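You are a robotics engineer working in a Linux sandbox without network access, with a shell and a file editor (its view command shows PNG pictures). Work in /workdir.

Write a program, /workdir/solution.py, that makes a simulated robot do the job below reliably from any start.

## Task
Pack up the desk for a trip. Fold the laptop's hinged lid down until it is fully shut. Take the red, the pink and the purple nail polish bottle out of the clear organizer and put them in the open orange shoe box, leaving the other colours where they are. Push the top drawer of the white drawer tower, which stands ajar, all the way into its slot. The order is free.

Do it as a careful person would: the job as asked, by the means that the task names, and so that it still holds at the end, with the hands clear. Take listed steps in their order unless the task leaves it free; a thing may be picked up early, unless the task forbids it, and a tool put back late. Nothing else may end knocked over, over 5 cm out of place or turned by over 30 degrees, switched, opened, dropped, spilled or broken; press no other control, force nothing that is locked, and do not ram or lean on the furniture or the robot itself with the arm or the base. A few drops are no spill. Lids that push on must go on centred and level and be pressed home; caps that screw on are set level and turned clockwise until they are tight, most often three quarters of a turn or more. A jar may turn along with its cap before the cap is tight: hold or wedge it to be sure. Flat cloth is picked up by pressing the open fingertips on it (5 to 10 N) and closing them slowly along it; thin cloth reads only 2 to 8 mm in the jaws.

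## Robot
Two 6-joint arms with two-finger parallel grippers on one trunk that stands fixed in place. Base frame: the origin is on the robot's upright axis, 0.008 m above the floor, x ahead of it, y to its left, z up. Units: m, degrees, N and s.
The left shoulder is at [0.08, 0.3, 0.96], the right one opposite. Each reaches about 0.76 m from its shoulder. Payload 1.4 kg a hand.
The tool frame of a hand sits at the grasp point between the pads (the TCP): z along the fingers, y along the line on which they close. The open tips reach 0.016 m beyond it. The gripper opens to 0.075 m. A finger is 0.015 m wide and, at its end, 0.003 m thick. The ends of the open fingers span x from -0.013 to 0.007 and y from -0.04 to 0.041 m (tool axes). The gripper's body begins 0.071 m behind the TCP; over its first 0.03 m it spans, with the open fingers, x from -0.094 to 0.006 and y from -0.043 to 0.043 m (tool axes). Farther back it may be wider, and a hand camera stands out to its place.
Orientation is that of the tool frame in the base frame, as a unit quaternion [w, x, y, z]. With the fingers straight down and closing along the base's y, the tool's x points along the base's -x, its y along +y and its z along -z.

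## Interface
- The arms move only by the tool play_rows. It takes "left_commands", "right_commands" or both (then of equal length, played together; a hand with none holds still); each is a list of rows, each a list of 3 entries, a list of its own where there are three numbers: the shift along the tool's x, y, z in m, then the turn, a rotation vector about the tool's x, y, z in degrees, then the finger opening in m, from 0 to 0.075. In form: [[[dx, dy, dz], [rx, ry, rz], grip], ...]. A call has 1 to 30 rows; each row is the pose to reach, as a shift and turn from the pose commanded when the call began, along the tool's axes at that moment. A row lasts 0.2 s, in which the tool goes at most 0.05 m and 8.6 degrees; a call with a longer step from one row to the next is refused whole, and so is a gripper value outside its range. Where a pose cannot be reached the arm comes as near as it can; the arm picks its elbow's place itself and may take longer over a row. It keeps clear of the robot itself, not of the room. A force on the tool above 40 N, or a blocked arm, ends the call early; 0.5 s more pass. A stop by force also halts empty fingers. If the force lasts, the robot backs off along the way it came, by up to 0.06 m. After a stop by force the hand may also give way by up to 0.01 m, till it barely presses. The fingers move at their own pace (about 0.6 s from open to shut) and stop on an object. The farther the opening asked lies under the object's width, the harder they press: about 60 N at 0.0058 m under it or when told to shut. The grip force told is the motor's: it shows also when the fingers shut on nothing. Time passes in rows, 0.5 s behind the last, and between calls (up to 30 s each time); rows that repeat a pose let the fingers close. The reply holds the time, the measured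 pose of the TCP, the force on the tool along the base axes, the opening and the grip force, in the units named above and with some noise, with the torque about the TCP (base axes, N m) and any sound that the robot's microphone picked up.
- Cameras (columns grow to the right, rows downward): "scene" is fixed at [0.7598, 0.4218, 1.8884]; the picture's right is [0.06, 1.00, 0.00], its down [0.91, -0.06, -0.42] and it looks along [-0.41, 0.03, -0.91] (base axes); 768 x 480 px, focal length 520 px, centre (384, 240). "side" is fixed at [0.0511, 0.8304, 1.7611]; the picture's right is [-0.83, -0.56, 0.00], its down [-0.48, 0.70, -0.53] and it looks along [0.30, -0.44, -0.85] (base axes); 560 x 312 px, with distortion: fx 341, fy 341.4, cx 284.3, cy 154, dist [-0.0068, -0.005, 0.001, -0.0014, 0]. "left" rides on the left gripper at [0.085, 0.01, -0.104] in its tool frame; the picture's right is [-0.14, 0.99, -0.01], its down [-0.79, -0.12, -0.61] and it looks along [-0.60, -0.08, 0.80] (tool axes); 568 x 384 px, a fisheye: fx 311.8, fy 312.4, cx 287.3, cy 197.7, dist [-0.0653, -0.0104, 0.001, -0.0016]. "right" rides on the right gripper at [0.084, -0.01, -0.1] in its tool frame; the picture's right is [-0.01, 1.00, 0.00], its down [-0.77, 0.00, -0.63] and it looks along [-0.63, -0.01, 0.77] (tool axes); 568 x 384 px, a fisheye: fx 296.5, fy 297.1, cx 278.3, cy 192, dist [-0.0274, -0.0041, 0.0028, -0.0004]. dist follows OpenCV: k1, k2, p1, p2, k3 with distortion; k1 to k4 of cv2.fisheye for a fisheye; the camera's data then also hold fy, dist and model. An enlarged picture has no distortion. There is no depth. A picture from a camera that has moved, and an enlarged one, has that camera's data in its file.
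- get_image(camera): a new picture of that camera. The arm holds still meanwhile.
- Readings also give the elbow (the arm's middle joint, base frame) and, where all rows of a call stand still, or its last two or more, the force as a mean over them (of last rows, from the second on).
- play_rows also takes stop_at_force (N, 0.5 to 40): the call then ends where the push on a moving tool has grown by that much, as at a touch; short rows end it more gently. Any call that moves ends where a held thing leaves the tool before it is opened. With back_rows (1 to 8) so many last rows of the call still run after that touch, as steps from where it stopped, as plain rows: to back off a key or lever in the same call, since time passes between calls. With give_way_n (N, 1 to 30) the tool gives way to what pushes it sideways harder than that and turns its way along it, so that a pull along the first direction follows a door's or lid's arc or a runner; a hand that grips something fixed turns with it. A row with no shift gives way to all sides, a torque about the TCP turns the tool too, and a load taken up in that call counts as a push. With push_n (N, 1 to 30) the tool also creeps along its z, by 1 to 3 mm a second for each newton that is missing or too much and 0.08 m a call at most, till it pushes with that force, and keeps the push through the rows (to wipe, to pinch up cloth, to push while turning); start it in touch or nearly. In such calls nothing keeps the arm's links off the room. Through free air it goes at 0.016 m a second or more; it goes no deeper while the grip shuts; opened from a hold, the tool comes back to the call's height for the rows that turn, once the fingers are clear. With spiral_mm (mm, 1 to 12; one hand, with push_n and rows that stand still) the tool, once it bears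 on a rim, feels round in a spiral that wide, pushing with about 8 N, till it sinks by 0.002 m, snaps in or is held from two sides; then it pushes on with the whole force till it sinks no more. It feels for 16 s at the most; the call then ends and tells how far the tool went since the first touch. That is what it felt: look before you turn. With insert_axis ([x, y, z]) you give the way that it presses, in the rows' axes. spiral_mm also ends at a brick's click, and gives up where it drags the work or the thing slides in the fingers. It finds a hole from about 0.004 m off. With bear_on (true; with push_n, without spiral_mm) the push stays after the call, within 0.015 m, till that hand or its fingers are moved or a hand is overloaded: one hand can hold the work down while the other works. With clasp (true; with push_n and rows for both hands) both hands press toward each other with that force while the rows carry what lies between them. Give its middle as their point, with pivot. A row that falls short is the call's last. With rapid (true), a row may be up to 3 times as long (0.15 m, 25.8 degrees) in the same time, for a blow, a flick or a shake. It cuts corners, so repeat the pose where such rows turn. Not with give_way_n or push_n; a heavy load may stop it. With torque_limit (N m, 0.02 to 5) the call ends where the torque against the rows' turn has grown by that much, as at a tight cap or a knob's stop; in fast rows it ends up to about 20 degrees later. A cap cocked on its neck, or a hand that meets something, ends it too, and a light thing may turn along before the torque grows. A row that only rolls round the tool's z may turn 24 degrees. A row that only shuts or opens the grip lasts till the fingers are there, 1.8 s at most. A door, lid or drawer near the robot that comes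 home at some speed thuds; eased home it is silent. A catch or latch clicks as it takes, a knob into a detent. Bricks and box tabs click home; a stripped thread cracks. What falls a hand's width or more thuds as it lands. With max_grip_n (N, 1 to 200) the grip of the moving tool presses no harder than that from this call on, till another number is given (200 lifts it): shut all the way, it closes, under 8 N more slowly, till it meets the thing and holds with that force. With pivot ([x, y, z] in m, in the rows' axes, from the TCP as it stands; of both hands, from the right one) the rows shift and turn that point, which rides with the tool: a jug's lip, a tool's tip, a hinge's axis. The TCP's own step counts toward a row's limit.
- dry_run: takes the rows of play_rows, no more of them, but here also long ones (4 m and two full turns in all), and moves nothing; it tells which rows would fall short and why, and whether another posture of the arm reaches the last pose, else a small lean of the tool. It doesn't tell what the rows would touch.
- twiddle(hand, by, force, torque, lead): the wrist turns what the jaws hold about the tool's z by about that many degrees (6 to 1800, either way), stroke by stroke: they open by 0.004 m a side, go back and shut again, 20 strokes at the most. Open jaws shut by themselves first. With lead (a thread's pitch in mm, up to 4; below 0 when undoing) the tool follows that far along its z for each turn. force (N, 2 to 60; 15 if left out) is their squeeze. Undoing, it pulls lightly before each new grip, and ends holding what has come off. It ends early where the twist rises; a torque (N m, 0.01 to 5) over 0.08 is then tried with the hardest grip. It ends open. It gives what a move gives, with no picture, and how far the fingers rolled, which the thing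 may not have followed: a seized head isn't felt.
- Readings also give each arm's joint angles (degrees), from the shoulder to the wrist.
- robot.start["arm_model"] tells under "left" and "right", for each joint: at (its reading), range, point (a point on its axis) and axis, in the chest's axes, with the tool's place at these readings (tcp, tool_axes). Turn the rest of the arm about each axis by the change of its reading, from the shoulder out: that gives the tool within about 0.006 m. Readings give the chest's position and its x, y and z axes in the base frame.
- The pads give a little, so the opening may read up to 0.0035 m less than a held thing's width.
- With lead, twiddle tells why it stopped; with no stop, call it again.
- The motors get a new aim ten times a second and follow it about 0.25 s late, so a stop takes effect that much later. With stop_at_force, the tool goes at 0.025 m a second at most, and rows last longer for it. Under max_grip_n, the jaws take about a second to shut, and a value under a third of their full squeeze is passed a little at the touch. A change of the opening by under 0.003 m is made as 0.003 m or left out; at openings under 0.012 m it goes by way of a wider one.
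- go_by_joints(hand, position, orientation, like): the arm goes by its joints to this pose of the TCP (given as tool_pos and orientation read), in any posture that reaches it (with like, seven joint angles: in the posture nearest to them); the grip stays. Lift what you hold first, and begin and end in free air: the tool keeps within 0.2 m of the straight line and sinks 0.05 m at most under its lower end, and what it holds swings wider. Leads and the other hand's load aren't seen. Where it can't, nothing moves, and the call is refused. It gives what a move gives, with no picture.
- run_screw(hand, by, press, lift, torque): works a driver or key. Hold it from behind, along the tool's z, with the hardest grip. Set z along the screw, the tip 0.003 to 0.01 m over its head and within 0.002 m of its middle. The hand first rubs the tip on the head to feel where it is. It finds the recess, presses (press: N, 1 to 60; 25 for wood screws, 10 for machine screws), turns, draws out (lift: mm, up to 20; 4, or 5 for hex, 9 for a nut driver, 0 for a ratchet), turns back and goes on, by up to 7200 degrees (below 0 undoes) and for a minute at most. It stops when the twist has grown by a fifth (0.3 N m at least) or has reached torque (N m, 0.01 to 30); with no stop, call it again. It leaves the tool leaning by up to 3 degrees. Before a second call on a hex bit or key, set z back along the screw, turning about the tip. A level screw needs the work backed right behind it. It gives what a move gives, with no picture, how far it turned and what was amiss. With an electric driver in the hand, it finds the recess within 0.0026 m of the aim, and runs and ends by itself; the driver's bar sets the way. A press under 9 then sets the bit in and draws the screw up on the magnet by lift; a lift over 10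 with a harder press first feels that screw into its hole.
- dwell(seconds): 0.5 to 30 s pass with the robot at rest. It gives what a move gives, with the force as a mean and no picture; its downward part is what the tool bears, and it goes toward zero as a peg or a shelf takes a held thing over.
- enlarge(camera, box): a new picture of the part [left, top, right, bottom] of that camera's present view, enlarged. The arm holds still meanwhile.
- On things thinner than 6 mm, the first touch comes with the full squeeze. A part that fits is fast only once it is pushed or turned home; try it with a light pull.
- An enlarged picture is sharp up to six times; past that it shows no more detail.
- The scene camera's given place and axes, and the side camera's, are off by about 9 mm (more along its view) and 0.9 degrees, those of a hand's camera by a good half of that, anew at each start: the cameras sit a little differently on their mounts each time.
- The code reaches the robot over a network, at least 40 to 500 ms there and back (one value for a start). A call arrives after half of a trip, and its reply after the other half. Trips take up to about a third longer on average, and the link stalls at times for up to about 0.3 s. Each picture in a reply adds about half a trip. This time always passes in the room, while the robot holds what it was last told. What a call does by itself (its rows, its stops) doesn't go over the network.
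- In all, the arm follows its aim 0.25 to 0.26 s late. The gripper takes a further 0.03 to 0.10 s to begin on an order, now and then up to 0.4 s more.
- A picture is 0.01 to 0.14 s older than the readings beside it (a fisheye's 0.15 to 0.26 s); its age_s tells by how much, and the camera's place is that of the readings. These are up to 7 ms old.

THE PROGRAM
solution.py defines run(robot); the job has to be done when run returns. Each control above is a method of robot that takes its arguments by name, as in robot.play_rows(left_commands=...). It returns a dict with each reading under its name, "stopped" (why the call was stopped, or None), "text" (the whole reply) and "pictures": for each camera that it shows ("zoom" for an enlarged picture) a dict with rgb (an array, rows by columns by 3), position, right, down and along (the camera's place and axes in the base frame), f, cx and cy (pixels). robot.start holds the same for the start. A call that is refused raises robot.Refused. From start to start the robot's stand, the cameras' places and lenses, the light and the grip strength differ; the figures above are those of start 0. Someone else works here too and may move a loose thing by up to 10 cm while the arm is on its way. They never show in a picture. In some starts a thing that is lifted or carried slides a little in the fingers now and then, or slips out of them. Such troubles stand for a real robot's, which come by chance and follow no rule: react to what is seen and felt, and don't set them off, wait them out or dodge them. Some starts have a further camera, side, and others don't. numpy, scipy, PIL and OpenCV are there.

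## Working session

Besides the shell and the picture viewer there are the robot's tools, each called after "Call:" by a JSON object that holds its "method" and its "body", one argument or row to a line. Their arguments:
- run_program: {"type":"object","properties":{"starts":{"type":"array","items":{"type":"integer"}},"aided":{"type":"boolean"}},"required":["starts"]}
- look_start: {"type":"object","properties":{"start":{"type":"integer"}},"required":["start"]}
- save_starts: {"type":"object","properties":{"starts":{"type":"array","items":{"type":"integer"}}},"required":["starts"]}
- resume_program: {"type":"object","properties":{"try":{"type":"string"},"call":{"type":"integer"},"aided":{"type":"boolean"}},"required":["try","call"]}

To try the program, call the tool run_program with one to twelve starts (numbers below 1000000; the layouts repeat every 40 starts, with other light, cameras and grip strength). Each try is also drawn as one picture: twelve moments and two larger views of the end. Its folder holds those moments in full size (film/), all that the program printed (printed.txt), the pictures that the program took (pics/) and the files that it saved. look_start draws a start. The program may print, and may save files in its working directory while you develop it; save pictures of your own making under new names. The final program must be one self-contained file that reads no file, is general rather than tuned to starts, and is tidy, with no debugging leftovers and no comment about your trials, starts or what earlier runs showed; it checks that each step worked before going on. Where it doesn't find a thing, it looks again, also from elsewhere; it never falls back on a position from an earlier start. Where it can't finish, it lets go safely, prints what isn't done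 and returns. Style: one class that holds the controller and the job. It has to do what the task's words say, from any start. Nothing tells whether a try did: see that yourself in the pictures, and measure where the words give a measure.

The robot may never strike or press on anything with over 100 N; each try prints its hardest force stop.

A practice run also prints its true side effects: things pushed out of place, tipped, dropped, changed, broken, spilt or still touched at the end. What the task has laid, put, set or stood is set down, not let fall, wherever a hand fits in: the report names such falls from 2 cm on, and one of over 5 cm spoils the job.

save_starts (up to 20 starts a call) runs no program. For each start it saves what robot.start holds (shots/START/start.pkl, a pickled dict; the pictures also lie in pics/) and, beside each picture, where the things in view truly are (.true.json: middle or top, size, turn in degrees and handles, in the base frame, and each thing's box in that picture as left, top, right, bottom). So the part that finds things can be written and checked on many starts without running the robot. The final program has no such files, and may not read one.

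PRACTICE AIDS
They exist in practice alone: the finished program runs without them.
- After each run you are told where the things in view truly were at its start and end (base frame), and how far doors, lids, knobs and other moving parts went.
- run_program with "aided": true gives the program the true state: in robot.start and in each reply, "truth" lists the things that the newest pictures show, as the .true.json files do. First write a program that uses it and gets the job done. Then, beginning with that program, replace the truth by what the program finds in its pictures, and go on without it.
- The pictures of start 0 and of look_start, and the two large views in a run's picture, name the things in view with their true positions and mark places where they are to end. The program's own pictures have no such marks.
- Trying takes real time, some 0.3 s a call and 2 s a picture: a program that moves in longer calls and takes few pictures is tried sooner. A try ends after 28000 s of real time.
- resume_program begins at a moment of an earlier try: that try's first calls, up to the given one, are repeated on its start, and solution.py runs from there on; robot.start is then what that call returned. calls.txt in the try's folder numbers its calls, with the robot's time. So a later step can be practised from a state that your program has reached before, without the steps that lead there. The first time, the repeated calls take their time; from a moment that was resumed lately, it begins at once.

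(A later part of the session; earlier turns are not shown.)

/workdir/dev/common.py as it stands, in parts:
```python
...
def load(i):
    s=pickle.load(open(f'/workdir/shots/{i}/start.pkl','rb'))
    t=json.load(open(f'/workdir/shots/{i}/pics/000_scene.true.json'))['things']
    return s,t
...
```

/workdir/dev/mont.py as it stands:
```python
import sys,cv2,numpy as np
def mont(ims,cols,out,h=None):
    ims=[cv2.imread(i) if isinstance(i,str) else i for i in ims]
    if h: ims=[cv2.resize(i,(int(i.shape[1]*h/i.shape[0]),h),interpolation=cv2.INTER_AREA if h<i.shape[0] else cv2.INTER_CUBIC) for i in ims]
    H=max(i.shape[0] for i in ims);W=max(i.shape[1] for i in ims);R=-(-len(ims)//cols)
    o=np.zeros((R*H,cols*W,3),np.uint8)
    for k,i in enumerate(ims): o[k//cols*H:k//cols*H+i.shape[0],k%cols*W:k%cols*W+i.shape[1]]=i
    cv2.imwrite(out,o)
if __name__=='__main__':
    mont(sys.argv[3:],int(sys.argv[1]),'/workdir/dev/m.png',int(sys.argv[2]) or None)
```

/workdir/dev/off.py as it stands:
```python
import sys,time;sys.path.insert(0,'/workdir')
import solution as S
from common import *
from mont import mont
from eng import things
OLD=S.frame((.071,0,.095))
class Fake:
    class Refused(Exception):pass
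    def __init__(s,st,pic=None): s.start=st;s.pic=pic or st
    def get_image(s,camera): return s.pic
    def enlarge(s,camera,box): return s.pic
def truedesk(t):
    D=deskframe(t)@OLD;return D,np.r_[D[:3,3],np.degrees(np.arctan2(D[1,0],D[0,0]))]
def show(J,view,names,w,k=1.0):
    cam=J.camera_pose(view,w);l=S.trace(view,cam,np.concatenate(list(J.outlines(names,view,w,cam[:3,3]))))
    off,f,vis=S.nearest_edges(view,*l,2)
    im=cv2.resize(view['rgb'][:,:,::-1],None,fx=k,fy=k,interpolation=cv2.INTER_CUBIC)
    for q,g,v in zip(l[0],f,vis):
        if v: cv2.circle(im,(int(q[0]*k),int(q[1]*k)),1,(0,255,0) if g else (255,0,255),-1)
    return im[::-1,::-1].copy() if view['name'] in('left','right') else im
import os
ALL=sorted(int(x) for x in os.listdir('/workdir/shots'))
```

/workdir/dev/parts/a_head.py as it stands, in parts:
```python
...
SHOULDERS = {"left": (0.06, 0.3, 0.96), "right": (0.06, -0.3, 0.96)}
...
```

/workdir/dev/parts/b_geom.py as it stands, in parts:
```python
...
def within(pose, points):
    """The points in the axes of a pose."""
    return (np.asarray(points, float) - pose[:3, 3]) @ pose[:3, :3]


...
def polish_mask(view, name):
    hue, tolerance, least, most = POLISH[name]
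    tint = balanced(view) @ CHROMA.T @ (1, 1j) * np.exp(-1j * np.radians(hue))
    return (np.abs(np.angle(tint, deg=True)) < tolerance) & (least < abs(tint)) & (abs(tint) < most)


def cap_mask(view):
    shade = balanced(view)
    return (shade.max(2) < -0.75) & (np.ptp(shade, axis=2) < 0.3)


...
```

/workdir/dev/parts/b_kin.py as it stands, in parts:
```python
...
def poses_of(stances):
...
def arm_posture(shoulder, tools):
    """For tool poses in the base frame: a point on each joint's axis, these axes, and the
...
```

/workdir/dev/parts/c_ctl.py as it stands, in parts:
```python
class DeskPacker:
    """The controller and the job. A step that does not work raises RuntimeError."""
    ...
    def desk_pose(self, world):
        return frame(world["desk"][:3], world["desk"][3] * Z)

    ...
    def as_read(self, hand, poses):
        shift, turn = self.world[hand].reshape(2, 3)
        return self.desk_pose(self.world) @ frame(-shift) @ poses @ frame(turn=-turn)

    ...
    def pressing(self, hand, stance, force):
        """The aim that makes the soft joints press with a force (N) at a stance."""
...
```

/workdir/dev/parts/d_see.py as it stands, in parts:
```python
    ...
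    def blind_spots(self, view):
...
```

```bash
cd /workdir && for s in 3 1 5 4; do echo -- $s; dev/lg runs/010_start$s/log.txt | awk '/> shut_drawer/{f=1} f&&/adopt drawer/{n++} n==1{print} n>1{print; exit}' | sed 's/ g \.0.*heard/ heard/; s/ g \.0[0-9]* $//' | cut -c1-110; done; echo; dev/lg runs/010_start24/log.txt | awk '/pic 4 left/{f=1} f{print} /pic 5/{exit}' | sed 's/ g \.0.*heard/ heard/; s/ g \.0[0-9]* $//' | cut -c1-80
```

```text
-- 3
 73.8 adopt drawer True [1 1 1 1] [.046]
 77.3 r 2 [-.15 -.046 .149] [34 27 -1] F [2 -1 1]
 77.3 route right [-.114 -.012 -.127  55 ] n 35 gap .009 at 0 obst 1 of 41 .4s
 82.8 r 22 [-.119 -.012 -.128] [ 54 ] F [-3 -1 3]
 84.4 r 5 [-.081 -.012 -.124] [ 56 ] F [-3 -1 4]
 85.7 r 3 [-.077 -.012 -.144] [- 51 -] F [-11 - 6]
 87.1 r 4 [-.073 -.013 -.143] [- 51 -] F [-15 -2 9]
 88.5 r 4 [-.07 -.013 -.142] [- 51 -] F [-14 -1 6]
 90.0 r 4 [-.063 -.014 -.141] [- 52 -1] F [-17 -1 5]
 91.2 r 3 [-.055 -.014 -.139] [- 53 -] F [-17 -1 3]
 92.5 r 3 [-.048 -.015 -.138] [- 53 -1] F [-17 -1 ]
 93.8 r 3 [-.046 -.015 -.138] [- 54 -1] F [-24 -1 6]
 95.6 r 5 [-.043 -.016 -.136] [- 55 -1] F [-18 -1 -1]
 97.0 r 4 [-.042 -.016 -.134] [- 55 -1] F [-18 -1 -4]
 100.7 r 15 [-.047 -.014 -.141] [- 54 -1] F [-5 - 3]
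 102.2 r 4 [-.107 -.014 -.146] [- 54 -1] F [3 1 -4]
 102.2 route right [-.141 -.058 .156 30 30 ] n 35 gap .013 at 34 obst 1 of 41 .4s
 107.7 r 22 [-.142 -.057 .157] [30 30 ] F [5 -2 1]
 109.2 r 2 [-.142 -.058 .157] [30 30 ] F [4 -1 1]
 109.2 pic 7 right 
 109.2 fit {fingers: .9} right mount:[.004 -.006 .002 .04 .144 .251]
 109.2 adopt fingers False [.898] 
 109.2 fit {furniture: .68, box: .94} right:[-.014 .018 -.011 -1.846 3.631 -4.771] box:[.208 .261 -.272 .97] S
 109.2 adopt drawer True [1 1 1 .5] [.02]
-- 1
 68.8 adopt drawer True [1 1 .976 .976] [.046]
 72.7 r 2 [-.178 -.043 .107] [14 7 -2] F [-1 -1 ]
 72.7 route right [-.115 -.012 -.127  55 ] n 37 gap .024 at 0 obst 37 of 41 .4s
 77.9 r 21 [-.117 -.01 -.126] [1 54 -] F [-4  4]
 79.5 r 5 [-.082 -.012 -.123] [ 56 -] F [-5 1 3]
 80.7 r 3 [-.079 -.012 -.144] [ 51 -] F [-17  10]
 82.1 r 4 [-.075 -.012 -.143] [ 52 ] F [-18 -1 10]
 83.5 r 4 [-.07 -.012 -.142] [- 52 -] F [-17 - 6]
 84.9 r 4 [-.062 -.013 -.141] [- 53 ] F [-18 -1 6]
 86.1 r 3 [-.053 -.012 -.14] [-1 53 ] F [-23  7]
 87.2 r 3 [-.046 -.013 -.139] [-1 54 ] F [-20 - 4]
 88.8 r 5 [-.045 -.014 -.137] [-1 54 ] F [-16  -]
 90.4 r 5 [-.043 -.014 -.136] [-1 55 ] F [-18  -2]
 93.8 r 14 [-.048 -.012 -.141] [-1 54 1] F [-5 1 3]
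 95.2 r 4 [-.108 -.013 -.148] [-1 54 1] F [4 1 -5]
 95.2 route right [-.174 -.036 .116 15 10 ] n 38 gap .021 at 37 obst 37 of 41 .4s
 100.6 r 22 [-.175 -.033 .127] [15 12 -] F [-9 -1 -1]
 102.0 r 2 [-.174 -.034 .127] [15 12 -] F [1 - 1]
 102.0 pic 7 right 
 102.0 fit {fingers: .68} right mount:[-.002 -.003 -.005 .066 -.088 -.192]
 102.0 adopt fingers False [.682] 
 102.0 fit {furniture: .92, box: .45} right:[-.003 -.007 -.013 2.018 3.147 -.399] box:[.211 .265 .201 1.031] S
 102.0 adopt drawer True [1 1 1 .5] [.019]
-- 5
 80.5 adopt drawer True [.932 .932 .5 .5] [.048]
 85.3 r 2 [-.108 -.003 .121] [1 13 ] F [-1 - ]
 85.3 route right [-.114 .018 -.127 -30 55 ] n 31 gap .023 at 30 obst 40 of 41 .4s
 90.2 r 18 [-.118 .019 -.13] [-29 54 -] F [-1 -1 3]
 92.2 r 5 [-.083 .02 -.125] [-30 56 -] F [-1 -1 3]
 93.8 r 3 [-.079 .016 -.126] [-29 55 -4] F [-14 -1 12]
 95.5 r 4 [-.076 .017 -.125] [-29 55 -4] F [-14  10]
 97.1 r 3 [-.071 .017 -.125] [-29 55 -3] F [-17 -1 9]
 98.6 r 3 [-.06 .018 -.125] [-30 55 -2] F [-15 -1 5]
 100.2 r 3 [-.046 .019 -.125] [-30 55 -1] F [-15 -1 4]
 101.5 r 2 [-.04 .019 -.125] [-30 56 -] F [-15 -1 3]
 103.3 r 4 [-.037 .02 -.125] [-30 55 ] F [-17 -3 1]
 105.0 r 4 [-.03 .021 -.124] [-31 55 2] F [-17 -2 -2]
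 106.8 r 4 [-.024 .022 -.124] [-31 56 4] F [-18 -3 -4]
 108.6 r 4 [-.023 .022 -.123] [-31 56 4] F [-24 -3 -4]
 110.8 r 4 [-.033 .019 -.13] [-30 53 1] F [-2 - 2] g .0 stopped in row 4 (right hand): the arm was blocked (ha
 110.8 !! shut_drawer RuntimeError(the right arm was stopped: stopped in row 4 (right hand): the arm was block
 110.8 > withdraw
 110.8 route right [-.227 -.312 .272 -36.483 27.47 -.736] n 43 gap -.04 at 0 obst 6 of 41 .5s
 118.3 r 30 [-.241 -.293 .252] [-38 32 3] F [-1 4 -4] g .0 stops so far: 1
 119.8 r 2 [-.255 -.313 .253] [-38 30 3] F [-1 2 -2] g .0 stops so far: 1
 119.8 > survey
 119.8 pic 7 scene 
 119.8 adopt box False [.667] [.209 .264 -.155 1.046]
 119.8 adopt box True [.667 .667] [.208 .264 -.148 1.046]
 119.8 pic 8 scene [415, 49, 652, 310]
 119.8 adopt red True [.744 .173] [.193 .08 .004]
 119.8 adopt red True [.744 .173] [.193 .08 .004]
 119.8 adopt pink True [.829 .177] [.187 .04 .004]
 119.8 adopt pink True [.829 .177] [.187 .04 .004]
 119.8 adopt purple True [.75 .247] [.187 .001 .004]
 119.8 adopt purple True [.75 .247] [.187 .001 .004]
 119.8 > plan_transfer red
 119.8 < plan_transfer (right, array([.188, .079, .062, 7.5 , 54 , ]), [array([.04, .09, ])]) 1.2s
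 119.8 > take_bottle right red
 119.8 route right [.083 .05 .207 15 35 ] n 30 gap .014 at 29 obst 37 of 41 .4s
 129.6 r 22 [.082 .049 .214] [15 36 ] F [-6 -3 -1] g .0 stops so far: 1
 131.3 r 2 [.082 .051 .212] [15 36 ] F [2  2] g .0751 stops so far: 1
 131.3 pic 9 right 
 131.3 fit {furniture: .95, box: .98, red: .85} right:[-.014 -.011 .005 .43 -1.767 -2.058] box:[.208 .264 -.13
 134.8 r 2 [.076 .042 .216] [16 34 -] F [-5 -3 -2] g .034 stops so far: 1
 134.8 route right [.188 .078 .102 7.5 54 ] n 16 gap .017 at 15 obst 37 of 41 .3s
 137.9 r 9 [.185 .079 .106] [8 54 -] F [-15 -7 1] g .034 stops so far: 1
 139.3 r 2 [.188 .079 .104] [8 54 ] F [-8 -3 -] g .034 stops so far: 1
 139.3 pic 10 right 
 139.3 fit {furniture: .6, box: .52, red: .86} right:[-.018 -.012 .007 .488 -1.652 -2.489] box:[.208 .265 -.13
 141.9 r 2 [.188 .079 .1] [7 54 -] F [-8 -4 1] g .034 stops so far: 1
 143.3 r 2 [.19 .079 .098] [7 54 -] F [-9 -3 1] g .034 stops so far: 1
 145.1 r 4 [.188 .08 .078] [7 54 ] F [-1  2] g .034 stops so far: 1
 145.1 pic 11 right 
 145.1 fit {furniture: .4, box: .44, red: .79} right:[-.017 -.012 .006 .12 -1.835 -2.117] box:[.208 .265 -.147
 145.1 pic 12 scene 
 145.1 adopt box False [.667] [.208 .265 -.133 1.047]
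 145.1 adopt box True [.667 .667] [.208 .264 -.144 1.047]
 145.1 fit {furniture: .4, box: .45, red: .81} right:[-.016 -.012 .006 .087 -1.849 -2.132] box:[.208 .265 -.15
 149.2 r 2 [.188 .078 .069] [7 54 ] F [-8 -3 1] g .034 stops so far: 1
 150.5 r 2 [.188 .079 .07] [7 54 ] F [-2 - ] g .034 stops so far: 1
 151.9 r 2 [.188 .08 .07] [7 54 ] F [-3 -1 1] g .034 stops so far: 1
 153.2 r 2 [.188 .079 .07] [7 54 ] F [ 1 -] g .034 stops so far: 1
 154.9 r 2 [.188 .079 .07] [7 54 ] F [3 1 1] g .0228 stops so far: 1
 156.5 r 3 [.189 .08 .07] [7 54 ] F [ - 2] g .0228 stops so far: 1
 158.0 r 2 [.189 .08 .07] [7 54 ] F [-5 -3 2] g .0139 stops so far: 1
 160.5 r 8 [.187 .077 .121] [8 52 -1] F [4 2 -2] g .0139 stops so far: 1
 160.5 pic 13 right 
 160.5 fit {furniture: .51, box: .51} right:[-.017 -.011 .004 .467 -1.553 -2.283] box:[.208 .265 -.167 1.046] 
 160.5 adopt red True [.845 .807 .369] [.189 .077 .053 -1.853 4.75 ]
 160.5 > put_bottle right
 160.5 > landing right
 160.5 < landing [.036 .089 .068  53.675 .226] .0s
 160.5 route right [.018 .089 .128  53.675 .226] n 23 gap .014 at 0 obst 35 of 39 .3s
 166.3 r 16 [.023 .088 .147] [ 55 1] F [1 -1 2] g .0139 stops so far: 1
 167.8 r 3 [.019 .09 .13] [- 54 ] F [-1 -1 1] g .0139 stops so far: 1
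 167.8 pic 14 right 
 167.8 fit {furniture: .58, box: .93} right:[-.013 -.01 .007 .118 -1.475 -1.888] box:[.209 .264 -.163 1.046] S
 167.8 adopt red True [.931 .86 .308] [.028 .092 .062 -.78 8.688 ]
 167.8 > landing right
 167.8 < landing [.027 .088 .068  59.222 1.316] .0s
 167.8 route right [.023 .088 .083  59.222 1.316] n 6 gap .007 at 5 obst 3 of 39 .1s
 171.1 r 4 [.021 .088 .081] [- 59 1] F [1  2] g .0139 stops so far: 1
 172.8 r 4 [.026 .088 .066] [- 59 1] F [-2 -2 2] g .0139 stops so far: 1
 174.4 r 2 [.027 .089 .068] [ 60 2] F [-1 -1 3] g .034 stops so far: 1
 177.2 r 9 [.002 .086 .147] [ 58 ] F [2 - -2] g .034 stops so far: 1
 177.2 > plan_transfer red
 177.2 < plan_transfer (left, array([.035, .09 , .057, -7.5 , 38 , ]), None) 1.2s
 177.2 > take_bottle left red
 177.2 route right [-.232 -.319 .28 -36.038 26.462 -.926] n 32 gap .05 at 31 obst 39 of 41 .4s
 184.1 r 22 [-.237 -.316 .282] [-37 27 -1] F [-1 3 -2] g .034 stops so far: 1
 184.1 route left [-.095 .126 .156 -15 10 ] n 18 gap .021 at 17 obst 37 of 41 .3s
 187.8 l 12 [-.096 .127 .16] [-15 11 -] F [-4 4 -2] g .0 stops so far: 1
 190.9 l 2 [-.095 .128 .161] [-15 11 -] F [1 - ] g .0751 stops so far: 1
 190.9 pic 15 left 
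 190.9 fit {furniture: .86, box: 1.0, red: .94} left:[-.009 -.006 -.003 -.56 1.079 .52] box:[.209 .264 -.157 1
 194.7 l 2 [-.094 .142 .162] [-16 11 1] F [1 - -] g .034 stops so far: 1
 194.7 route left [.03 .089 .097 -7.5 38 ] n 20 gap .019 at 19 obst 14 of 41 .3s
 197.9 l 10 [.028 .089 .094] [-8 37 ] F [-6 7 -1] g .034 stops so far: 1
 197.9 pic 16 left 
 197.9 fit {furniture: .81, box: .64, red: .94} left:[-.01 -.008 -.004 -.549 1.38 .823] box:[.209 .264 -.171 1
 200.3 l 2 [.03 .087 .091] [-8 38 -] F [2 -2 -] g .034 stops so far: 1
 201.8 l 2 [.026 .09 .079] [-7 37 1] F [4 -4 -] g .034 stops so far: 1
 203.5 l 3 [.028 .09 .086] [-7 38 ] F [3 -3 -1] g .034 stops so far: 1
 204.8 l 2 [.029 .089 .093] [-7 38 ] F [4 -3 -1] g .034 stops so far: 1
 206.6 l 4 [.032 .088 .08] [-7 39 -1] F [4 -5 2] g .034 stops so far: 1
 206.6 pic 17 left 
 206.6 fit {furniture: .87, box: .6, red: .86} left:[-.012 -.011 -.005 -.613 1.337 .926] box:[.209 .263 -.164 
 209.4 l 3 [.028 .087 .069] [-8 39 -] F [2 -4 ] g .034 stops so far: 1
 210.8 l 2 [.029 .09 .071] [-7 38 ] F [-6 6 ] g .034 stops so far: 1
 212.1 l 2 [.03 .089 .067] [-7 38 ] F [-10 8 -] g .034 stops so far: 1
 213.6 l 2 [.03 .089 .067] [-7 38 ] F [-1 - 1] g .0228 stops so far: 1
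 215.4 l 4 [.03 .088 .061] [-7 38 -] F [-1 1 2] g .0228 stops so far: 1
 217.0 l 2 [.031 .088 .058] [-7 38 -] F [-6 5 1] g .0139 stops so far: 1
 219.6 l 8 [.032 .088 .136] [-7 37 ] F [-7 6 -2] g .0139 stops so far: 1
 219.6 pic 18 left 
 219.6 fit {furniture: .78, box: 1.0} left:[-.011 -.011 -.006 -.747 1.177 1.006] box:[.209 .263 -.132 1.052] S
 219.6 adopt red True [.925 .811 .35] [.035 .088 .074 1.029 1.662 ]
 219.6 > put_bottle left
 219.6 > landing left
 219.6 < landing [.139 .303 .074 7.5 42.34 -.168] .2s
 219.6 route left [.097 .297 .214 7.5 42.34 -.168] n 20 gap .021 at 0 obst 35 of 39 .3s
 225.6 l 16 [.099 .295 .213] [7 42 -1] F [-7 2 -2] g .0139 stops so far: 1
 225.6 pic 19 left 
 225.6 fit {furniture: .29, box: .93} left:[-.013 -.015 -.005 -.341 1.428 .529] box:[.209 .263 -.114 1.052] S[
 225.6 adopt red True [.887 .83 .45] [.105 .291 .154 -.811 -2.214 ]
 225.6 > landing left
 225.6 < landing [.139 .303 .074 7.5 42.879 -.056] .2s
 225.6 route left [.134 .302 .089 7.5 42.879 -.056] n 12 gap .011 at 11 obst 5 of 39 .2s
 230.0 l 9 [.134 .301 .093] [7 43 ] F [1 -1 1] g .0139 stops so far: 1
 231.4 l 2 [.134 .301 .09] [7 43 ] F [1 -1 2] g .0139 stops so far: 1
 233.3 l 5 [.136 .303 .071] [8 43 ] F [-7 2 1] g .0139 stops so far: 1
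 235.3 l 2 [.136 .303 .072] [8 43 ] F [1 -1 ] g .034 stops so far: 1
 238.3 l 10 [.116 .304 .152] [7 43 -] F [7 -1 1] g .034 stops so far: 1
 238.3 route left [.028 .304 .256  30 ] n 11 gap .021 at 10 obst 37 of 41 .2s
 240.8 l 7 [.025 .304 .254] [1 30 ] F [5 -1 3] g .034 stops so far: 1
 243.0 l 2 [.025 .305 .254] [1 30 ] F [-3 2 -2] g .0751 stops so far: 1
 243.0 pic 20 left 
 243.0 fit {furniture: .56, box: .97} left:[-.012 -.013 -.005 -.259 1.159 .326] box:[.209 .263 -.142 1.052] S[
 243.0 adopt red True [.496 .461] [.134 .303 .027  90 -3.164]
 243.0 adopt red True [.496 .461] [.134 .303 .027  90 -3.164]
 243.0 > plan_transfer pink
 243.0 < plan_transfer (right, array([.183, .04 , .062, 7.5 , 50 , ]), [array([.04, .09, ])]) 1.2s
 243.0 > take_bottle right pink
 243.0 route left [-.231 .316 .268 -27.878 23.841 .371] n 16 gap .034 at 0 obst 37 of 41 .3s
 249.0 l 12 [-.228 .318 .273] [-28 25 1] F [3 - 2] g .0751 stops so far: 1
 249.0 route right [.075 .01 .196 15 30 ] n 29 gap .019 at 28 obst 37 of 41 .4s
 254.3 r 20 [.073 .011 .203] [15 30 1] F [-5 -2 -1] g .034 stops so far: 1
 255.9 r 2 [.073 .012 .203] [15 30 ] F [-4 -1 -] g .0748 stops so far: 1
 255.9 pic 21 right 
 255.9 fit {furniture: .96, box: .99, pink: .9} right:[-.015 -.012 .004 .56 -2.03 -1.995] box:[.209 .264 -.102
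 259.3 r 2 [.072 .01 .2] [15 31 -] F [-9 -3 -2] g .0337 stops so far: 1
 259.3 route right [.182 .039 .102 7.5 50 ] n 17 gap .019 at 16 obst 37 of 41 .3s
 262.4 r 9 [.181 .04 .103] [8 50 ] F [-8 -4 -] g .0337 stops so far: 1
 262.4 pic 22 right 
 262.4 fit {furniture: .53, box: .49, pink: .89} right:[-.016 -.013 .007 .486 -1.835 -1.981] box:[.209 .264 -.
 265.1 r 2 [.182 .039 .098] [8 50 ] F [-5 -2 ] g .0337 stops so far: 1
 266.9 r 4 [.185 .041 .077] [8 50 -] F [1 1 2] g .0337 stops so far: 1
 266.9 pic 23 right 
 266.9 fit {furniture: .42, box: .41, pink: .9} right:[-.015 -.013 .006 .215 -1.838 -1.725] box:[.209 .264 -.1
 266.9 pic 24 scene 
 266.9 adopt box False [.674] [.209 .264 -.105 1.051]
 266.9 adopt box True [.674 .674] [.209 .264 -.124 1.05]
 266.9 fit {furniture: .38, box: .41, pink: .9} right:[-.015 -.013 .006 .19 -1.831 -1.802] box:[.209 .264 -.13
 271.2 r 2 [.18 .038 .061] [8 49 ] F [3  -] g .0337 stops so far: 1
 272.6 r 2 [.18 .04 .065] [8 49 -] F [-3 -2 -1] g .0337 stops so far: 1
 274.0 r 2 [.18 .04 .065] [7 49 -] F [-2 -1 -2] g .0337 stops so far: 1
 275.4 r 2 [.182 .041 .068] [7 50 -] F [11 3 -2] g .0337 stops so far: 1
 277.0 r 2 [.183 .04 .07] [7 50 -] F [8 2 -2] g .0224 stops so far: 1
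 278.5 r 3 [.183 .04 .066] [7 50 -] F [-8 -3 ] g .0224 stops so far: 1
 280.1 r 2 [.183 .04 .067] [7 50 ] F [-3 - -] g .0139 stops so far: 1
 282.9 r 8 [.185 .039 .134] [7 49 -] F [-1  -2] g .0139 stops so far: 1
 282.9 pic 25 right 
 282.9 fit {furniture: .55, box: .96} right:[-.017 -.011 .004 .027 -1.675 -2.31] box:[.209 .265 -.131 1.049] S
 282.9 adopt pink True [.855 .836 .27] [.187 .041 .071 -.399 .906 ]
 282.9 > put_bottle right
 282.9 > landing right
 282.9 < landing [.039 .09 .062  46.862 -.182] .0s
 282.9 route right [.021 .09 .122  46.862 -.182] n 22 gap .02 at 0 obst 35 of 39 .3s
 288.8 r 16 [.025 .089 .144] [1 49 1] F [- 1 2] g .0139 stops so far: 1
 290.3 r 3 [.021 .089 .126] [- 47 -] F [- -1 2] g .0139 stops so far: 1
 290.3 pic 26 right 
 290.3 fit {furniture: .68, box: .97} right:[-.015 -.011 .005 -.056 -2.158 -1.716] box:[.209 .264 -.102 1.05] 
 290.3 adopt pink True [.889 .839 .27] [.024 .089 .065 .809 -.763 ]
 290.3 > landing right
 290.3 < landing [.043 .091 .061  43.801 -.447] .0s
 290.3 route right [.038 .091 .076  43.801 -.447] n 8 gap .007 at 7 obst 3 of 39 .1s
 293.6 r 4 [.034 .09 .072] [- 44 -1] F [-4 -2 ] g .0139 stops so far: 1
 295.0 r 2 [.039 .092 .076] [- 44 -] F [-5 -2 ] g .0139 stops so far: 1
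 296.8 r 4 [.043 .092 .063] [- 44 -] F [-5 -2 2] g .0139 stops so far: 1
 298.9 r 2 [.042 .092 .064] [- 44 -] F [- - -1] g .034 stops so far: 1
 301.6 r 9 [.018 .087 .134] [ 43 -1] F [1 - -2] g .034 stops so far: 1
 301.6 > plan_transfer pink
 301.6 < plan_transfer (left, array([.036, .092, .06 , -15 , 38 , ]), None) 1.2s
 301.6 > take_bottle left pink
 301.6 route right [-.234 -.32 .279 -36.122 27.149 -.703] n 34 gap .05 at 33 obst 39 of 41 .7s
 308.9 r 23 [-.236 -.318 .279] [-37 28 ] F [-1  -] g .034 stops so far: 1
 308.9 route left [-.081 .161 .156 -30 10 ] n 18 gap .024 at 17 obst 37 of 41 .3s
 312.5 l 12 [-.085 .16 .158] [-30 10 -] F [-1 2 1] g .0751 stops so far: 1
 312.5 pic 27 left 
 312.5 fit {furniture: .8, box: 1.0, pink: .96} left:[-.009 -.007 -.001 -.283 1.201 .257] box:[.209 .264 -.091
 316.0 l 2 [-.082 .166 .162] [-30 10 -] F [-2 2 ] g .034 stops so far: 1
 316.0 route left [.033 .093 .1 -15 38 ] n 20 gap .019 at 19 obst 16 of 41 .3s
 319.2 l 10 [.029 .092 .1] [-15 37 -] F [-7 5 ] g .034 stops so far: 1
 320.7 l 2 [.033 .092 .101] [-15 38 ] F [-5 5 -] g .034 stops so far: 1
 320.7 pic 28 left 
 320.7 fit {furniture: .8, box: .98, pink: .9} left:[-.01 -.006 -.004 -.202 1.787 .496] box:[.209 .264 -.124 1
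 323.1 l 2 [.033 .093 .09] [-15 38 ] F [3 -2 ] g .034 stops so far: 1
 324.5 l 2 [.033 .094 .09] [-15 38 ] F [-  -] g .034 stops so far: 1
 326.0 l 2 [.033 .094 .089] [-15 38 ] F [7 -5 -1] g .034 stops so far: 1
 327.4 l 2 [.033 .095 .094] [-15 38 ] F [5 -5 -] g .034 stops so far: 1
 329.1 l 4 [.037 .092 .089] [-15 39 -1] F [1 -1 3] g .034 stops so far: 1
 329.1 pic 29 left 
 329.1 fit {furniture: .79, box: .65, pink: .89} left:[-.011 -.009 -.004 -.529 1.39 .714] box:[.209 .264 -.16 
 332.1 l 3 [.03 .092 .073] [-15 38 ] F [3 -2 1] g .034 stops so far: 1
 333.4 l 2 [.031 .093 .068] [-15 38 ] F [-6 4 1] g .034 stops so far: 1
 334.8 l 2 [.032 .093 .068] [-15 38 -] F [-6 4 -] g .034 stops so far: 1
 336.5 l 2 [.032 .093 .068] [-15 38 -] F [-6 4 -1] g .0231 stops so far: 1
 338.1 l 3 [.033 .093 .06] [-15 38 -] F [-7 4 -1] g .0231 stops so far: 1
 339.8 l 2 [.033 .093 .06] [-15 38 -] F [-4 1 1] g .0143 stops so far: 1
 342.6 l 9 [.035 .095 .128] [-15 37 ] F [ -1 -2] g .0143 stops so far: 1
 342.6 pic 30 left 
 342.6 fit {furniture: .78, box: .98} left:[-.012 -.012 -.006 -.714 1.441 .698] box:[.209 .264 -.174 1.054] S[
 342.6 adopt pink True [.923 .904 .339] [.039 .091 .065 1.893 3.374 ]
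 342.6 > put_bottle left
 342.6 > landing left
 342.6 < landing [.138 .303 .075 7.5 40.274 -.476] .2s
 342.6 route left [.096 .297 .215 7.5 40.274 -.476] n 20 gap .022 at 0 obst 35 of 39 .3s
 348.8 l 17 [.095 .296 .226] [7 41 -2] F [-7 2 -2] g .0139 stops so far: 1
 350.3 l 2 [.097 .296 .219] [7 41 -1] F [-7 2 -3] g .0139 stops so far: 1
 350.3 pic 31 left 
 350.3 fit {furniture: .35, box: .98} left:[-.013 -.014 -.005 -.327 1.412 .532] box:[.209 .264 -.152 1.054] S[
 350.3 adopt pink True [.885 .868 .317] [.105 .295 .16 -.631 -.81 ]
 350.3 > landing left
 350.3 < landing [.135 .302 .075 7.5 42.918 -.542] .2s
 350.3 route left [.13 .302 .09 7.5 42.918 -.542] n 12 gap -.018 at 11 obst 13 of 39 .2s
 354.8 l 9 [.138 .302 .097] [8 45 -1] F [-6 1 1] g .0139 stops so far: 1
 356.2 l 2 [.135 .302 .097] [8 44 -1] F [-1 - 2] g .0139 stops so far: 1
 357.5 l 2 [.135 .301 .096] [8 44 -1] F [- -1 3] g .0139 stops so far: 1
 358.8 l 2 [.135 .3 .096] [7 44 -1] F [7 -2 5] g .0139 stops so far: 1
 360.2 l 2 [.134 .3 .095] [7 44 -1] F [5 -2 5] g .0139 stops so far: 1
 362.2 l 5 [.135 .301 .094] [8 44 -1] F [-4 1 8] g .0139 stops so far: 1
 363.7 l 2 [.117 .307 .054] [7 39 1] F [2 -2 1] g .034 stops so far: 1
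 366.9 l 11 [.107 .301 .144] [7 41 ] F [5 -1 -1] g .034 stops so far: 1
 366.9 route left [.036 .332 .256 -15 30 ] n 12 gap .021 at 11 obst 37 of 41 .2s
 369.5 l 7 [.034 .33 .261] [-15 30 -] F [1 -1 ] g .034 stops so far: 1
 371.0 l 2 [.033 .33 .258] [-15 30 ] F [5 -1 2] g .0748 stops so far: 1
 371.0 pic 32 left 
 371.0 fit {furniture: .56, box: .96} left:[-.013 -.014 -.005 .127 1.364 .143] box:[.209 .263 -.146 1.054] S[.
 371.0 adopt pink False [] [.148 .302 .034 .074 -4.358 ]
 371.0 > withdraw
 371.0 route left [-.231 .315 .269 -27.871 23.636 -.057] n 16 gap .034 at 0 obst 37 of 41 .2s
 375.6 l 12 [-.228 .316 .274] [-28 24 -] F [2 -1 2] g .0748 stops so far: 1
 375.6 > survey
 375.6 pic 33 scene 
 375.6 adopt box False [.688] [.209 .263 -.146 1.054]
 375.6 adopt box True [.708 .688] [.209 .264 -.127 1.052]
 375.6 pic 34 scene [415, 49, 652, 310]
 375.6 adopt red True [.563 .053] [.163 .307 .027  90 345.62]
 375.6 adopt red True [.563 .053] [.163 .307 .027  90 345.62]
 375.6 adopt pink True [.651 ] [.146 .304 .027  90 182.611]
 375.6 adopt pink True [.651 ] [.146 .304 .027  90 182.611]
 375.6 adopt purple True [.762 .272] [.187 .001 .004]
 375.6 adopt purple True [.762 .272] [.187 .001 .004]
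 375.6 > plan_transfer purple
 375.6 < plan_transfer (right, array([.183, .001, .061,  , 50 , ]), [array([.04, .09, ])]) 1.1s
 375.6 > take_bottle right purple
 375.6 route right [.075 -.029 .196 15 30 ] n 27 gap .024 at 26 obst 37 of 41 .3s
 384.8 r 19 [.072 -.031 .203] [14 30 -] F [-8 -3 -3] g .034 stops so far: 1
 386.5 r 2 [.073 -.031 .204] [15 31 ] F [-1 - ] g .0745 stops so far: 1
 386.5 pic 35 right 
 386.5 fit {furniture: .91, box: .97, purple: .9} right:[-.014 -.013 .005 .483 -1.828 -2.14] box:[.209 .265 -.
 389.9 r 2 [.074 -.031 .202] [15 30 -1] F [2 1 1] g .0337 stops so far: 1
 389.9 route right [.183 .001 .101  50 ] n 17 gap .02 at 16 obst 18 of 41 .2s
 393.0 r 9 [.18 -.002 .103] [1 49 -] F [-2 -1 1] g .0337 stops so far: 1
 394.4 r 2 [.185 .001 .103] [ 50 ] F [-2 -1 1] g .0337 stops so far: 1
 394.4 pic 36 right 
 394.4 fit {furniture: .48, box: .57, purple: .85} right:[-.016 -.013 .007 .335 -1.774 -2.12] box:[.209 .265 -
 396.8 r 2 [.182 .002 .096] [- 50 -] F [-8 -3 -] g .0337 stops so far: 1
 398.6 r 4 [.187 .003 .079] [ 50 ] F [ - 2] g .0337 stops so far: 1
 398.6 pic 37 right 
 398.6 fit {furniture: .52, box: .48, purple: .72} right:[-.017 -.013 .007 .376 -1.73 -1.987] box:[.209 .265 -
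 401.1 r 2 [.184 .002 .071] [- 50 ] F [1  1] g .0337 stops so far: 1
 402.7 r 2 [.184 .002 .07] [- 50 ] F [ 1 2] g .0235 stops so far: 1
 404.2 r 3 [.184 .002 .064] [- 51 ] F [1 -1 2] g .0235 stops so far: 1
 406.0 r 2 [.185 .002 .063] [- 51 ] F [-4 -2 1] g .0139 stops so far: 1
 408.6 r 8 [.183 -.001 .114] [- 47 -1] F [1 - -3] g .0139 stops so far: 1
 408.6 pic 38 right 
 408.6 fit {furniture: .37, box: .92} right:[-.016 -.008 .01 1.574 -1.727 -3.325] box:[.209 .265 -.109 1.05] S
 408.6 adopt purple True [.889 .83 .349] [.184 .002 .055 -2.663 12.115 ]
 408.6 > put_bottle right
 408.6 > landing right
 408.6 < landing [.029 .09 .061  55.963 -.069] .0s
 408.6 route right [.011 .09 .121  55.963 -.069] n 25 gap .022 at 0 obst 35 of 39 .4s
 415.0 r 18 [.015 .09 .14] [ 58 ] F [2  2] g .0139 stops so far: 1
 416.6 r 3 [.012 .089 .124] [ 57 -] F [-4 -2 2] g .0139 stops so far: 1
 416.6 pic 39 right 
 416.6 fit {furniture: .54, box: .64} right:[-.016 -.011 .007 -.033 -1.882 -1.776] box:[.209 .265 -.113 1.051]
 416.6 adopt purple True [.833 .815 .254] [.023 .088 .061 2.178 4.327 ]
 416.6 > landing right
 416.6 < landing [.028 .09 .06  58.074 -.047] .0s
 416.6 route right [.023 .09 .075  58.074 -.047] n 7 gap .007 at 6 obst 3 of 39 .1s
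 419.9 r 4 [.021 .089 .073] [- 57 ] F [-3 -3 1] g .0139 stops so far: 1
 421.4 r 2 [.024 .092 .076] [- 58 ] F [-2 -1 1] g .0139 stops so far: 1
 423.3 r 5 [.027 .091 .06] [ 59 ] F [-2 -1 3] g .0139 stops so far: 1
 425.8 r 2 [.027 .092 .06] [ 59 ] F [  -] g .034 stops so far: 1
 428.6 r 9 [.003 .092 .142] [ 58 -1] F [4 3 -2] g .034 stops so far: 1
 428.6 > plan_transfer purple
 428.6 < plan_transfer (left, array([.036, .092, .058, -15 , 38 , ]), None) 1.2s
 428.6 > take_bottle left purple
 428.6 route right [-.235 -.32 .28 -36.077 26.871 -.747] n 33 gap .05 at 32 obst 39 of 41 .4s
 435.5 r 22 [-.238 -.321 .28] [-37 27 -] F [-2 3 -2] g .034 stops so far: 1
 435.5 route left [-.08 .161 .156 -30 10 ] n 18 gap .024 at 17 obst 37 of 41 .3s
 439.2 l 12 [-.083 .163 .157] [-30 10 ] F [-10 8 -4] g .0748 stops so far: 1
 439.2 pic 40 left 
 439.2 fit {furniture: .73, box: 1.0, purple: .97} left:[-.009 -.005 -.002 -.185 1.044 .338] box:[.21 .265 -.1
 442.7 l 2 [-.079 .172 .159] [-30 10 1] F [-4 3 -1] g .0337 stops so far: 1
 442.7 route left [.033 .092 .097 -15 38 ] n 20 gap .019 at 19 obst 18 of 41 .3s
 446.0 l 10 [.029 .094 .097] [-15 38 -] F [-8 8 -] g .0337 stops so far: 1
 447.3 l 2 [.034 .09 .098] [-15 38 -] F [-7 5 1] g .0337 stops so far: 1
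 447.3 pic 41 left 
 447.3 fit {furniture: .8, box: .67, purple: .89} left:[-.01 -.007 -.004 -.536 1.541 .537] box:[.21 .264 -.122
 449.8 l 2 [.032 .091 .089] [-15 38 ] F [3 -1 -] g .0337 stops so far: 1
 451.2 l 2 [.031 .092 .082] [-15 37 ] F [10 -8 -1] g .0337 stops so far: 1
 452.5 l 2 [.031 .093 .086] [-15 38 ] F [3 -3 -3] g .0337 stops so far: 1
 453.9 l 2 [.032 .092 .09] [-15 38 ] F [-4 3 -3] g .0337 stops so far: 1
 455.7 l 4 [.035 .09 .083] [-15 39 -] F [1 -1 ] g .0337 stops so far: 1
 455.7 pic 42 left 
 455.7 fit {furniture: .83, box: .64, purple: .9} left:[-.012 -.01 -.005 -.641 1.476 .741] box:[.21 .264 -.145
 458.4 l 3 [.033 .088 .076] [-15 39 -] F [-6 5 ] g .0337 stops so far: 1
 459.8 l 2 [.032 .09 .067] [-15 38 ] F [-6 4 1] g .0337 stops so far: 1
 461.3 l 2 [.032 .09 .068] [-15 38 ] F [-2 1 1] g .0228 stops so far: 1
 462.8 l 3 [.033 .09 .059] [-15 38 -] F [-  2] g .0228 stops so far: 1
 464.6 l 2 [.033 .091 .058] [-15 38 -] F [-4 2 1] g .0139 stops so far: 1
 467.4 l 9 [.034 .091 .129] [-15 37 ] F [-4 3 -3] g .0139 stops so far: 1
 467.4 pic 43 left 
 467.4 fit {furniture: .8, box: .97} left:[-.012 -.012 -.006 -.724 1.443 .692] box:[.21 .264 -.156 1.056] S[.9
 467.4 adopt purple True [.868 .865 .267] [.037 .089 .067 2.691 6.528 ]
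 467.4 > put_bottle left
 467.4 > landing left
 467.4 < landing [.129 .264 .075  40.901 -.489] .1s
 467.4 route left [.087 .264 .215  40.901 -.489] n 18 gap .022 at 0 obst 35 of 39 .2s
 472.9 l 15 [.089 .264 .221] [- 41 -1] F [-10 3 -5] g .0139 stops so far: 1
 472.9 pic 44 left 
 472.9 fit {furniture: .36, box: .96} left:[-.013 -.014 -.004 -.328 1.418 .467] box:[.21 .264 -.135 1.056] S[.
 472.9 adopt purple True [.865 .736 .317] [.094 .26 .163 -.134 1.487 ]
 472.9 > landing left
 472.9 < landing [.129 .264 .074  42.709 -.875] .1s
 472.9 route left [.124 .264 .089  42.709 -.875] n 12 gap .011 at 11 obst 5 of 39 .2s
 477.2 l 9 [.126 .261 .091] [- 43 -1] F [1 - 1] g .0139 stops so far: 1
 478.6 l 2 [.125 .265 .087] [ 43 -1] F [1 -1 1] g .0139 stops so far: 1
 480.3 l 4 [.127 .265 .073] [ 43 -1] F [-1  2] g .0139 stops so far: 1
 481.9 l 2 [.129 .265 .074] [- 43 -1] F [2 -1 1] g .034 stops so far: 1
 484.7 l 9 [.105 .267 .151] [- 42 -1] F [5 -1 -1] g .034 stops so far: 1
 484.7 route left [.034 .323 .256 -30 30 ] n 13 gap .018 at 12 obst 37 of 41 .2s
 487.5 l 8 [.031 .322 .263] [-29 31 ] F [-3  -2] g .034 stops so far: 1
 489.1 l 2 [.031 .322 .264] [-30 31 ] F [-1 -1 ] g .0748 stops so far: 1
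 489.1 pic 45 left 
 489.1 fit {furniture: .59, box: .98} left:[-.013 -.014 -.004 .319 1.161 -.037] box:[.21 .264 -.146 1.056] S[.
 489.1 adopt purple True [.949 .568] [.136 .264 .014]
 489.1 adopt purple True [.949 .568] [.136 .264 .014]
 489.1 > shut_drawer
 489.1 route left [-.231 .315 .27 -27.786 23.84 -.306] n 16 gap .03 at 0 obst 37 of 41 .2s
 493.9 l 12 [-.23 .316 .268] [-28 24 -1] F [1 - -] g .0748 stops so far: 1
 493.9 route right [-.099  .116  10 ] n 27 gap .044 at 13 obst 39 of 41 .3s
 498.8 r 18 [-.1 - .123] [ 10 ] F [-1 -1 2] g .034 stops so far: 1
 500.5 r 2 [-.1  .121] [ 11 ] F [-1 -1 1] g .0745 stops so far: 1
 500.5 pic 46 right 
 500.5 fit {furniture: 1.0, box: 1.0} right:[-.014 -.008 .001 .238 -3.082 -1.308] box:[.21 .264 -.14 1.055] S[
 500.5 adopt drawer True [1 1 .7 .524] [-]
-- 4
 71.6 adopt drawer True [1 1 1 .4] [.048]
 76.2 l 2 [-.088 .004 .122] [- 14 1] F [-1 3 -]
 76.2 route left [-.116 .013 -.127 -5 55 ] n 30 gap .01 at 29 obst 38 of 39 .4s
 80.8 l 17 [-.117 .013 -.126] [-5 54 -] F [2 1 3]
 82.7 l 5 [-.086 .01 -.127] [-5 55 -] F [-1 - 2]
 84.6 l 3 [-.081 .01 -.129] [-7 55 1] F [-8 - 3]
 86.0 l 3 [-.079 .01 -.128] [-7 55 1] F [-12 2 5]
 87.3 l 3 [-.073 .01 -.128] [-7 55 ] F [-14 2 3]
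 88.9 l 3 [-.058 .01 -.128] [-5 56 -] F [-15 1 ]
 90.3 l 3 [-.039 .01 -.127] [-5 56 -1] F [-14 -1 -1]
 91.7 l 3 [-.034 .009 -.127] [-5 56 -1] F [-15 - -3]
 93.1 l 3 [-.026 .009 -.126] [-3 57 -2] F [-14 -2 -6] heard: thud
 94.5 l 3 [-.024 .009 -.126] [-3 57 -2] F [-20 -4 -7]
 97.0 l 8 [-.031 .008 -.128] [-4 57 -2] F [-3 1 2]
 98.6 l 4 [-.083 .011 -.131] [-4 57 -2] F [1 3 1]
 98.6 route left [-.099  .116  10 ] n 29 gap .009 at 0 obst 6 of 39 .3s
 103.3 l 18 [-.104 -.001 .119] [- 11 ] F [-1 -2 -]
 104.9 l 2 [-.103 -.002 .119] [ 11 -] F [-2 3 -]
 104.9 pic 8 left 
 104.9 fit {furniture: .97, box: 1.02} left:[.004 -.007 -.01 -.706 -2.13 2.248] box:[.212 .265 .126 .96] S[1]
 104.9 adopt drawer True [1 1 .5 .477] [-.001]

 26.8 pic 4 left 
 26.8 fit {furniture: .14, box: .41, laptop: 1.0} left:[.013 .002 -.005 1.976 1.
 26.8 pic 5 scene 
```

```bash
cd /workdir/dev && cat > rec.py <<'E'
from off import *
np.set_printoptions(precision=3,suppress=True,linewidth=200)
def at(run,n,after=False):
    """DeskPacker and view as they were at picture n (1-based)"""
    R=pickle.load(open(f'/workdir/runs/{run}/rec.pkl','rb')) if isinstance(run,str) else run
    v,w,st,op,by,held=R[n-1];J=S.DeskPacker(Fake(st));J.world=dict(R[min(n,len(R)-1)][1] if after else w);J.opening=op;J.bystanders=by;J.held=held;J.located={'left','right','scene'}
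    v=dict(v);v['log']=cv2.GaussianBlur(np.log(v['rgb'].astype(np.float32)+20),(0,0),.8)
    if v['name'] in op: v['whole']=v['log'].copy();v['log'][J.blind_spots(v)]=np.nan
    return J,v
E
cat > t1.py <<'E'
from rec import *
for run,h,st in (('010_start3','right',[-.043,-.012,-.127,0,55,0]),('010_start4','left',[-.03,.01,-.127,-5,55,0]),('010_start5','right',[-.03,.02,-.127,-30,55,0])):
    J,v=at(run,7);st=np.array(st,float);print(run,S.within(J.desk_pose(J.world),S.SHOULDERS[h]))
    for f in (0,10,20,30):
        a=J.pressing(h,st,f*S.X);print(f,a,S.arm_posture(S.SHOULDERS[h],J.as_read(h,S.poses_of(a)))[2][0]*[1,1,500,1000])
E
python3 t1.py; ./lg ../runs/010_start24/log.txt | grep -B6 -A14 '!! .*left the tool' | sed 's/stops so far.*//' | cut -c1-120 | head -24; python3 mont.py 3 384 ../runs/010_start5/v020.jpg ../runs/010_start5/v032.jpg ../runs/010_start1/v002.jpg
```

```text
010_start3 [-0.635 -0.031  0.212]
0 [-0.043 -0.012 -0.127 -0.    55.    -0.   ] [ 0.079  0.384 49.945 84.903]
10 [ 0.008 -0.011 -0.053  0.015 69.378  0.305] [ 0.073  0.408 40.598 84.719]
20 [ 0.043 -0.011  0.03   0.153 83.756  0.584] [ 0.066  0.425 31.25  84.535]
30 [ 0.062 -0.011  0.117  0.401 98.135  0.796] [ 0.06   0.436 21.902 84.351]
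010_start4 [-0.238  0.404  0.209]
0 [-0.03   0.01  -0.127 -5.    55.     0.   ] [ 0.153  0.288 69.778 30.86 ]
10 [ 0.006  0.014 -0.105  0.696 61.885 -1.998] [ 0.151  0.297 66.959 31.031]
20 [ 0.039  0.023 -0.082  6.584 68.421 -4.411] [ 0.148  0.306 64.14  31.202]
30 [ 0.069  0.036 -0.057 12.635 74.557 -7.237] [ 0.146  0.315 61.321 31.374]
010_start5 [-0.425 -0.15   0.203]
0 [ -0.03    0.02   -0.127 -30.     55.      0.   ] [ 0.161  0.284 66.376 35.138]
10 [  0.025   0.039  -0.083 -32.629  62.405  12.868] [ 0.152  0.312 57.04  33.865]
20 [  0.072   0.051  -0.029 -34.006  69.513  26.077] [ 0.144  0.338 47.705 32.592]
30 [  0.11    0.054   0.033 -33.841  77.031  39.482] [ 0.136  0.358 38.369 31.318]
 134.2 l 3 [.159 .09 .077] [ 34 -1] F [-  2] g .0341 
 135.2 l 2 [.158 .09 .073] [ 34 ] F [-2 1 2] g .0341 
 136.4 l 2 [.158 .091 .073] [ 34 ] F [-4 2 2] g .0232 
 137.7 l 3 [.157 .09 .066] [ 33 1] F [-7 3 3] g .0232 
 138.9 l 2 [.158 .089 .067] [- 34 ] F [-5 3 2] g .0158 
 141.4 l 8 [.16 .089 .12] [- 33 1] F [  1] g .0 stopped in row 7 (left hand): the held thing left the tool; the commande
 141.4 !! take_bottle RuntimeError(the left arm was stopped: stopped in row 7 (left hand): the held thing left the tool;
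 141.4 > withdraw
 141.4 route left [-.144 .138 .274 -35.174 22.302 1.413] n 25 gap .05 at 24 obst 33 of 35 .3s
 145.5 l 16 [-.142 .139 .274] [-35 22 1] F [2 -2 2] g .0 
 145.5 > survey
 145.5 pic 12 scene 
 145.5 adopt box True [.734] [.21 .263 -.174 1.065]
 145.5 pic 13 scene [270, 55, 474, 242]
 145.5 adopt red False [.105 .021] 
 145.5 adopt red True [.649 .105 .021 ] [.163 .091 .004]
 145.5 adopt red True [.649 .105 .021 ] [.163 .091 .004]
 145.5 adopt pink True [.718 .077] [.165 .045 .004]
 145.5 adopt pink True [.718 .077] [.165 .045 .004]
 145.5 adopt purple True [.711 .098] [.174 .003 .004]
 145.5 adopt purple True [.711 .098] [.174 .003 .004]
```

View /workdir/dev/m.png

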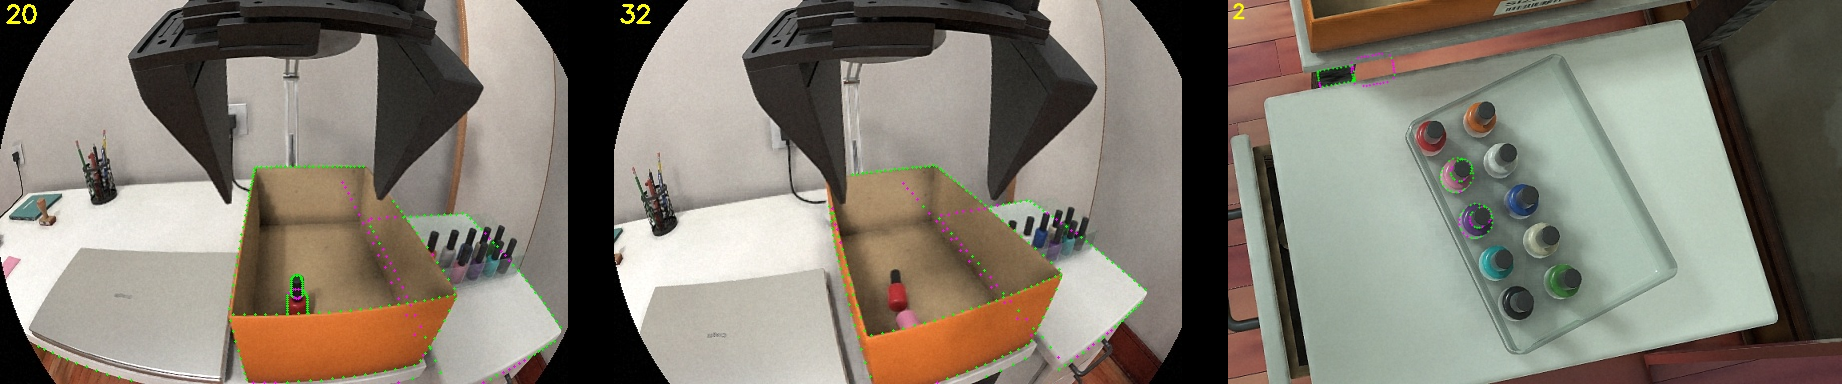

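```bash
cd /workdir/dev && ./lg ../runs/010_start1/log.txt | grep -m6 'adopt red' | cut -c1-100; grep -o ' g 0.01[0-9]*' ../runs/010_start24/log.txt | uniq | tr '\n' ' '; cat > t2.py <<'E'
from rec import *
J,v=at('010_start1',2,True)
ims=[v['rgb'][:,:,::-1].copy()]
m=np.dstack([S.cap_mask(v),S.polish_mask(v,'pink'),S.polish_mask(v,'red')]).astype(np.uint8)*255;ims.append(m)
cv2.imwrite('m.png',np.hstack([cv2.resize(i,None,fx=.8,fy=.8) for i in ims]))
E
python3 t2.py; cat t_scene.py
```

```text
 11.0 adopt red False [.281 ] 
 11.0 adopt red False [.281 .022  ] 
 11.0 adopt red False [.281 .049 .022 ] 
 11.0 adopt red False [.281 .049 .022 ] 
 11.0 adopt red False [.281 .049 .039 .022] 
 11.0 adopt red False [.281 .049 .039 .033] 
 g 0.0158  g 0.0155  g 0.0158 from off import *
ims=[];E=[]
for i in ALL:
    s,t=load(i);D,d=truedesk(t);J=S.DeskPacker(Fake(s));v=J.picture('scene');t0=time.time()
    R=[J.fit(v,['furniture'],{'desk':[.025,.025,.01,3],'scene':[0,0,0,.5,.5,.5]},world={**J.world,'desk':g}) for g in J.guess_desks(v)]
    g=np.array([r[1]['furniture'] for r in R]);w,sh=R[g.argmax()];J.world=w
    w['box']=np.array([.25,.3,0,1]);w,sb=J.fit(v,['box'],{'box':[.06,.06,6,.05]});J.world=w
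    b=[x for x in t if 'shoe' in x['name']][0];eb=w['box']-[.2105,.2645,0,b['size'][0]/.31]
    E.append(np.r_[w['desk']-d,eb,sh['furniture'],sb['box']])
    if abs(eb[:2]).max()>.006 or g.argmax() or abs(eb[3])>.02 or sb['box']<.55 or sh['furniture']<.55: print(i,g.round(2),E[-1].round(3),round(time.time()-t0,1));ims.append(show(J,v,['furniture','box'],w))
E=np.array(E);print(np.median(E,0),E.std(0),sep='\n')
if ims: mont(ims[:4],2,'m.png')
```

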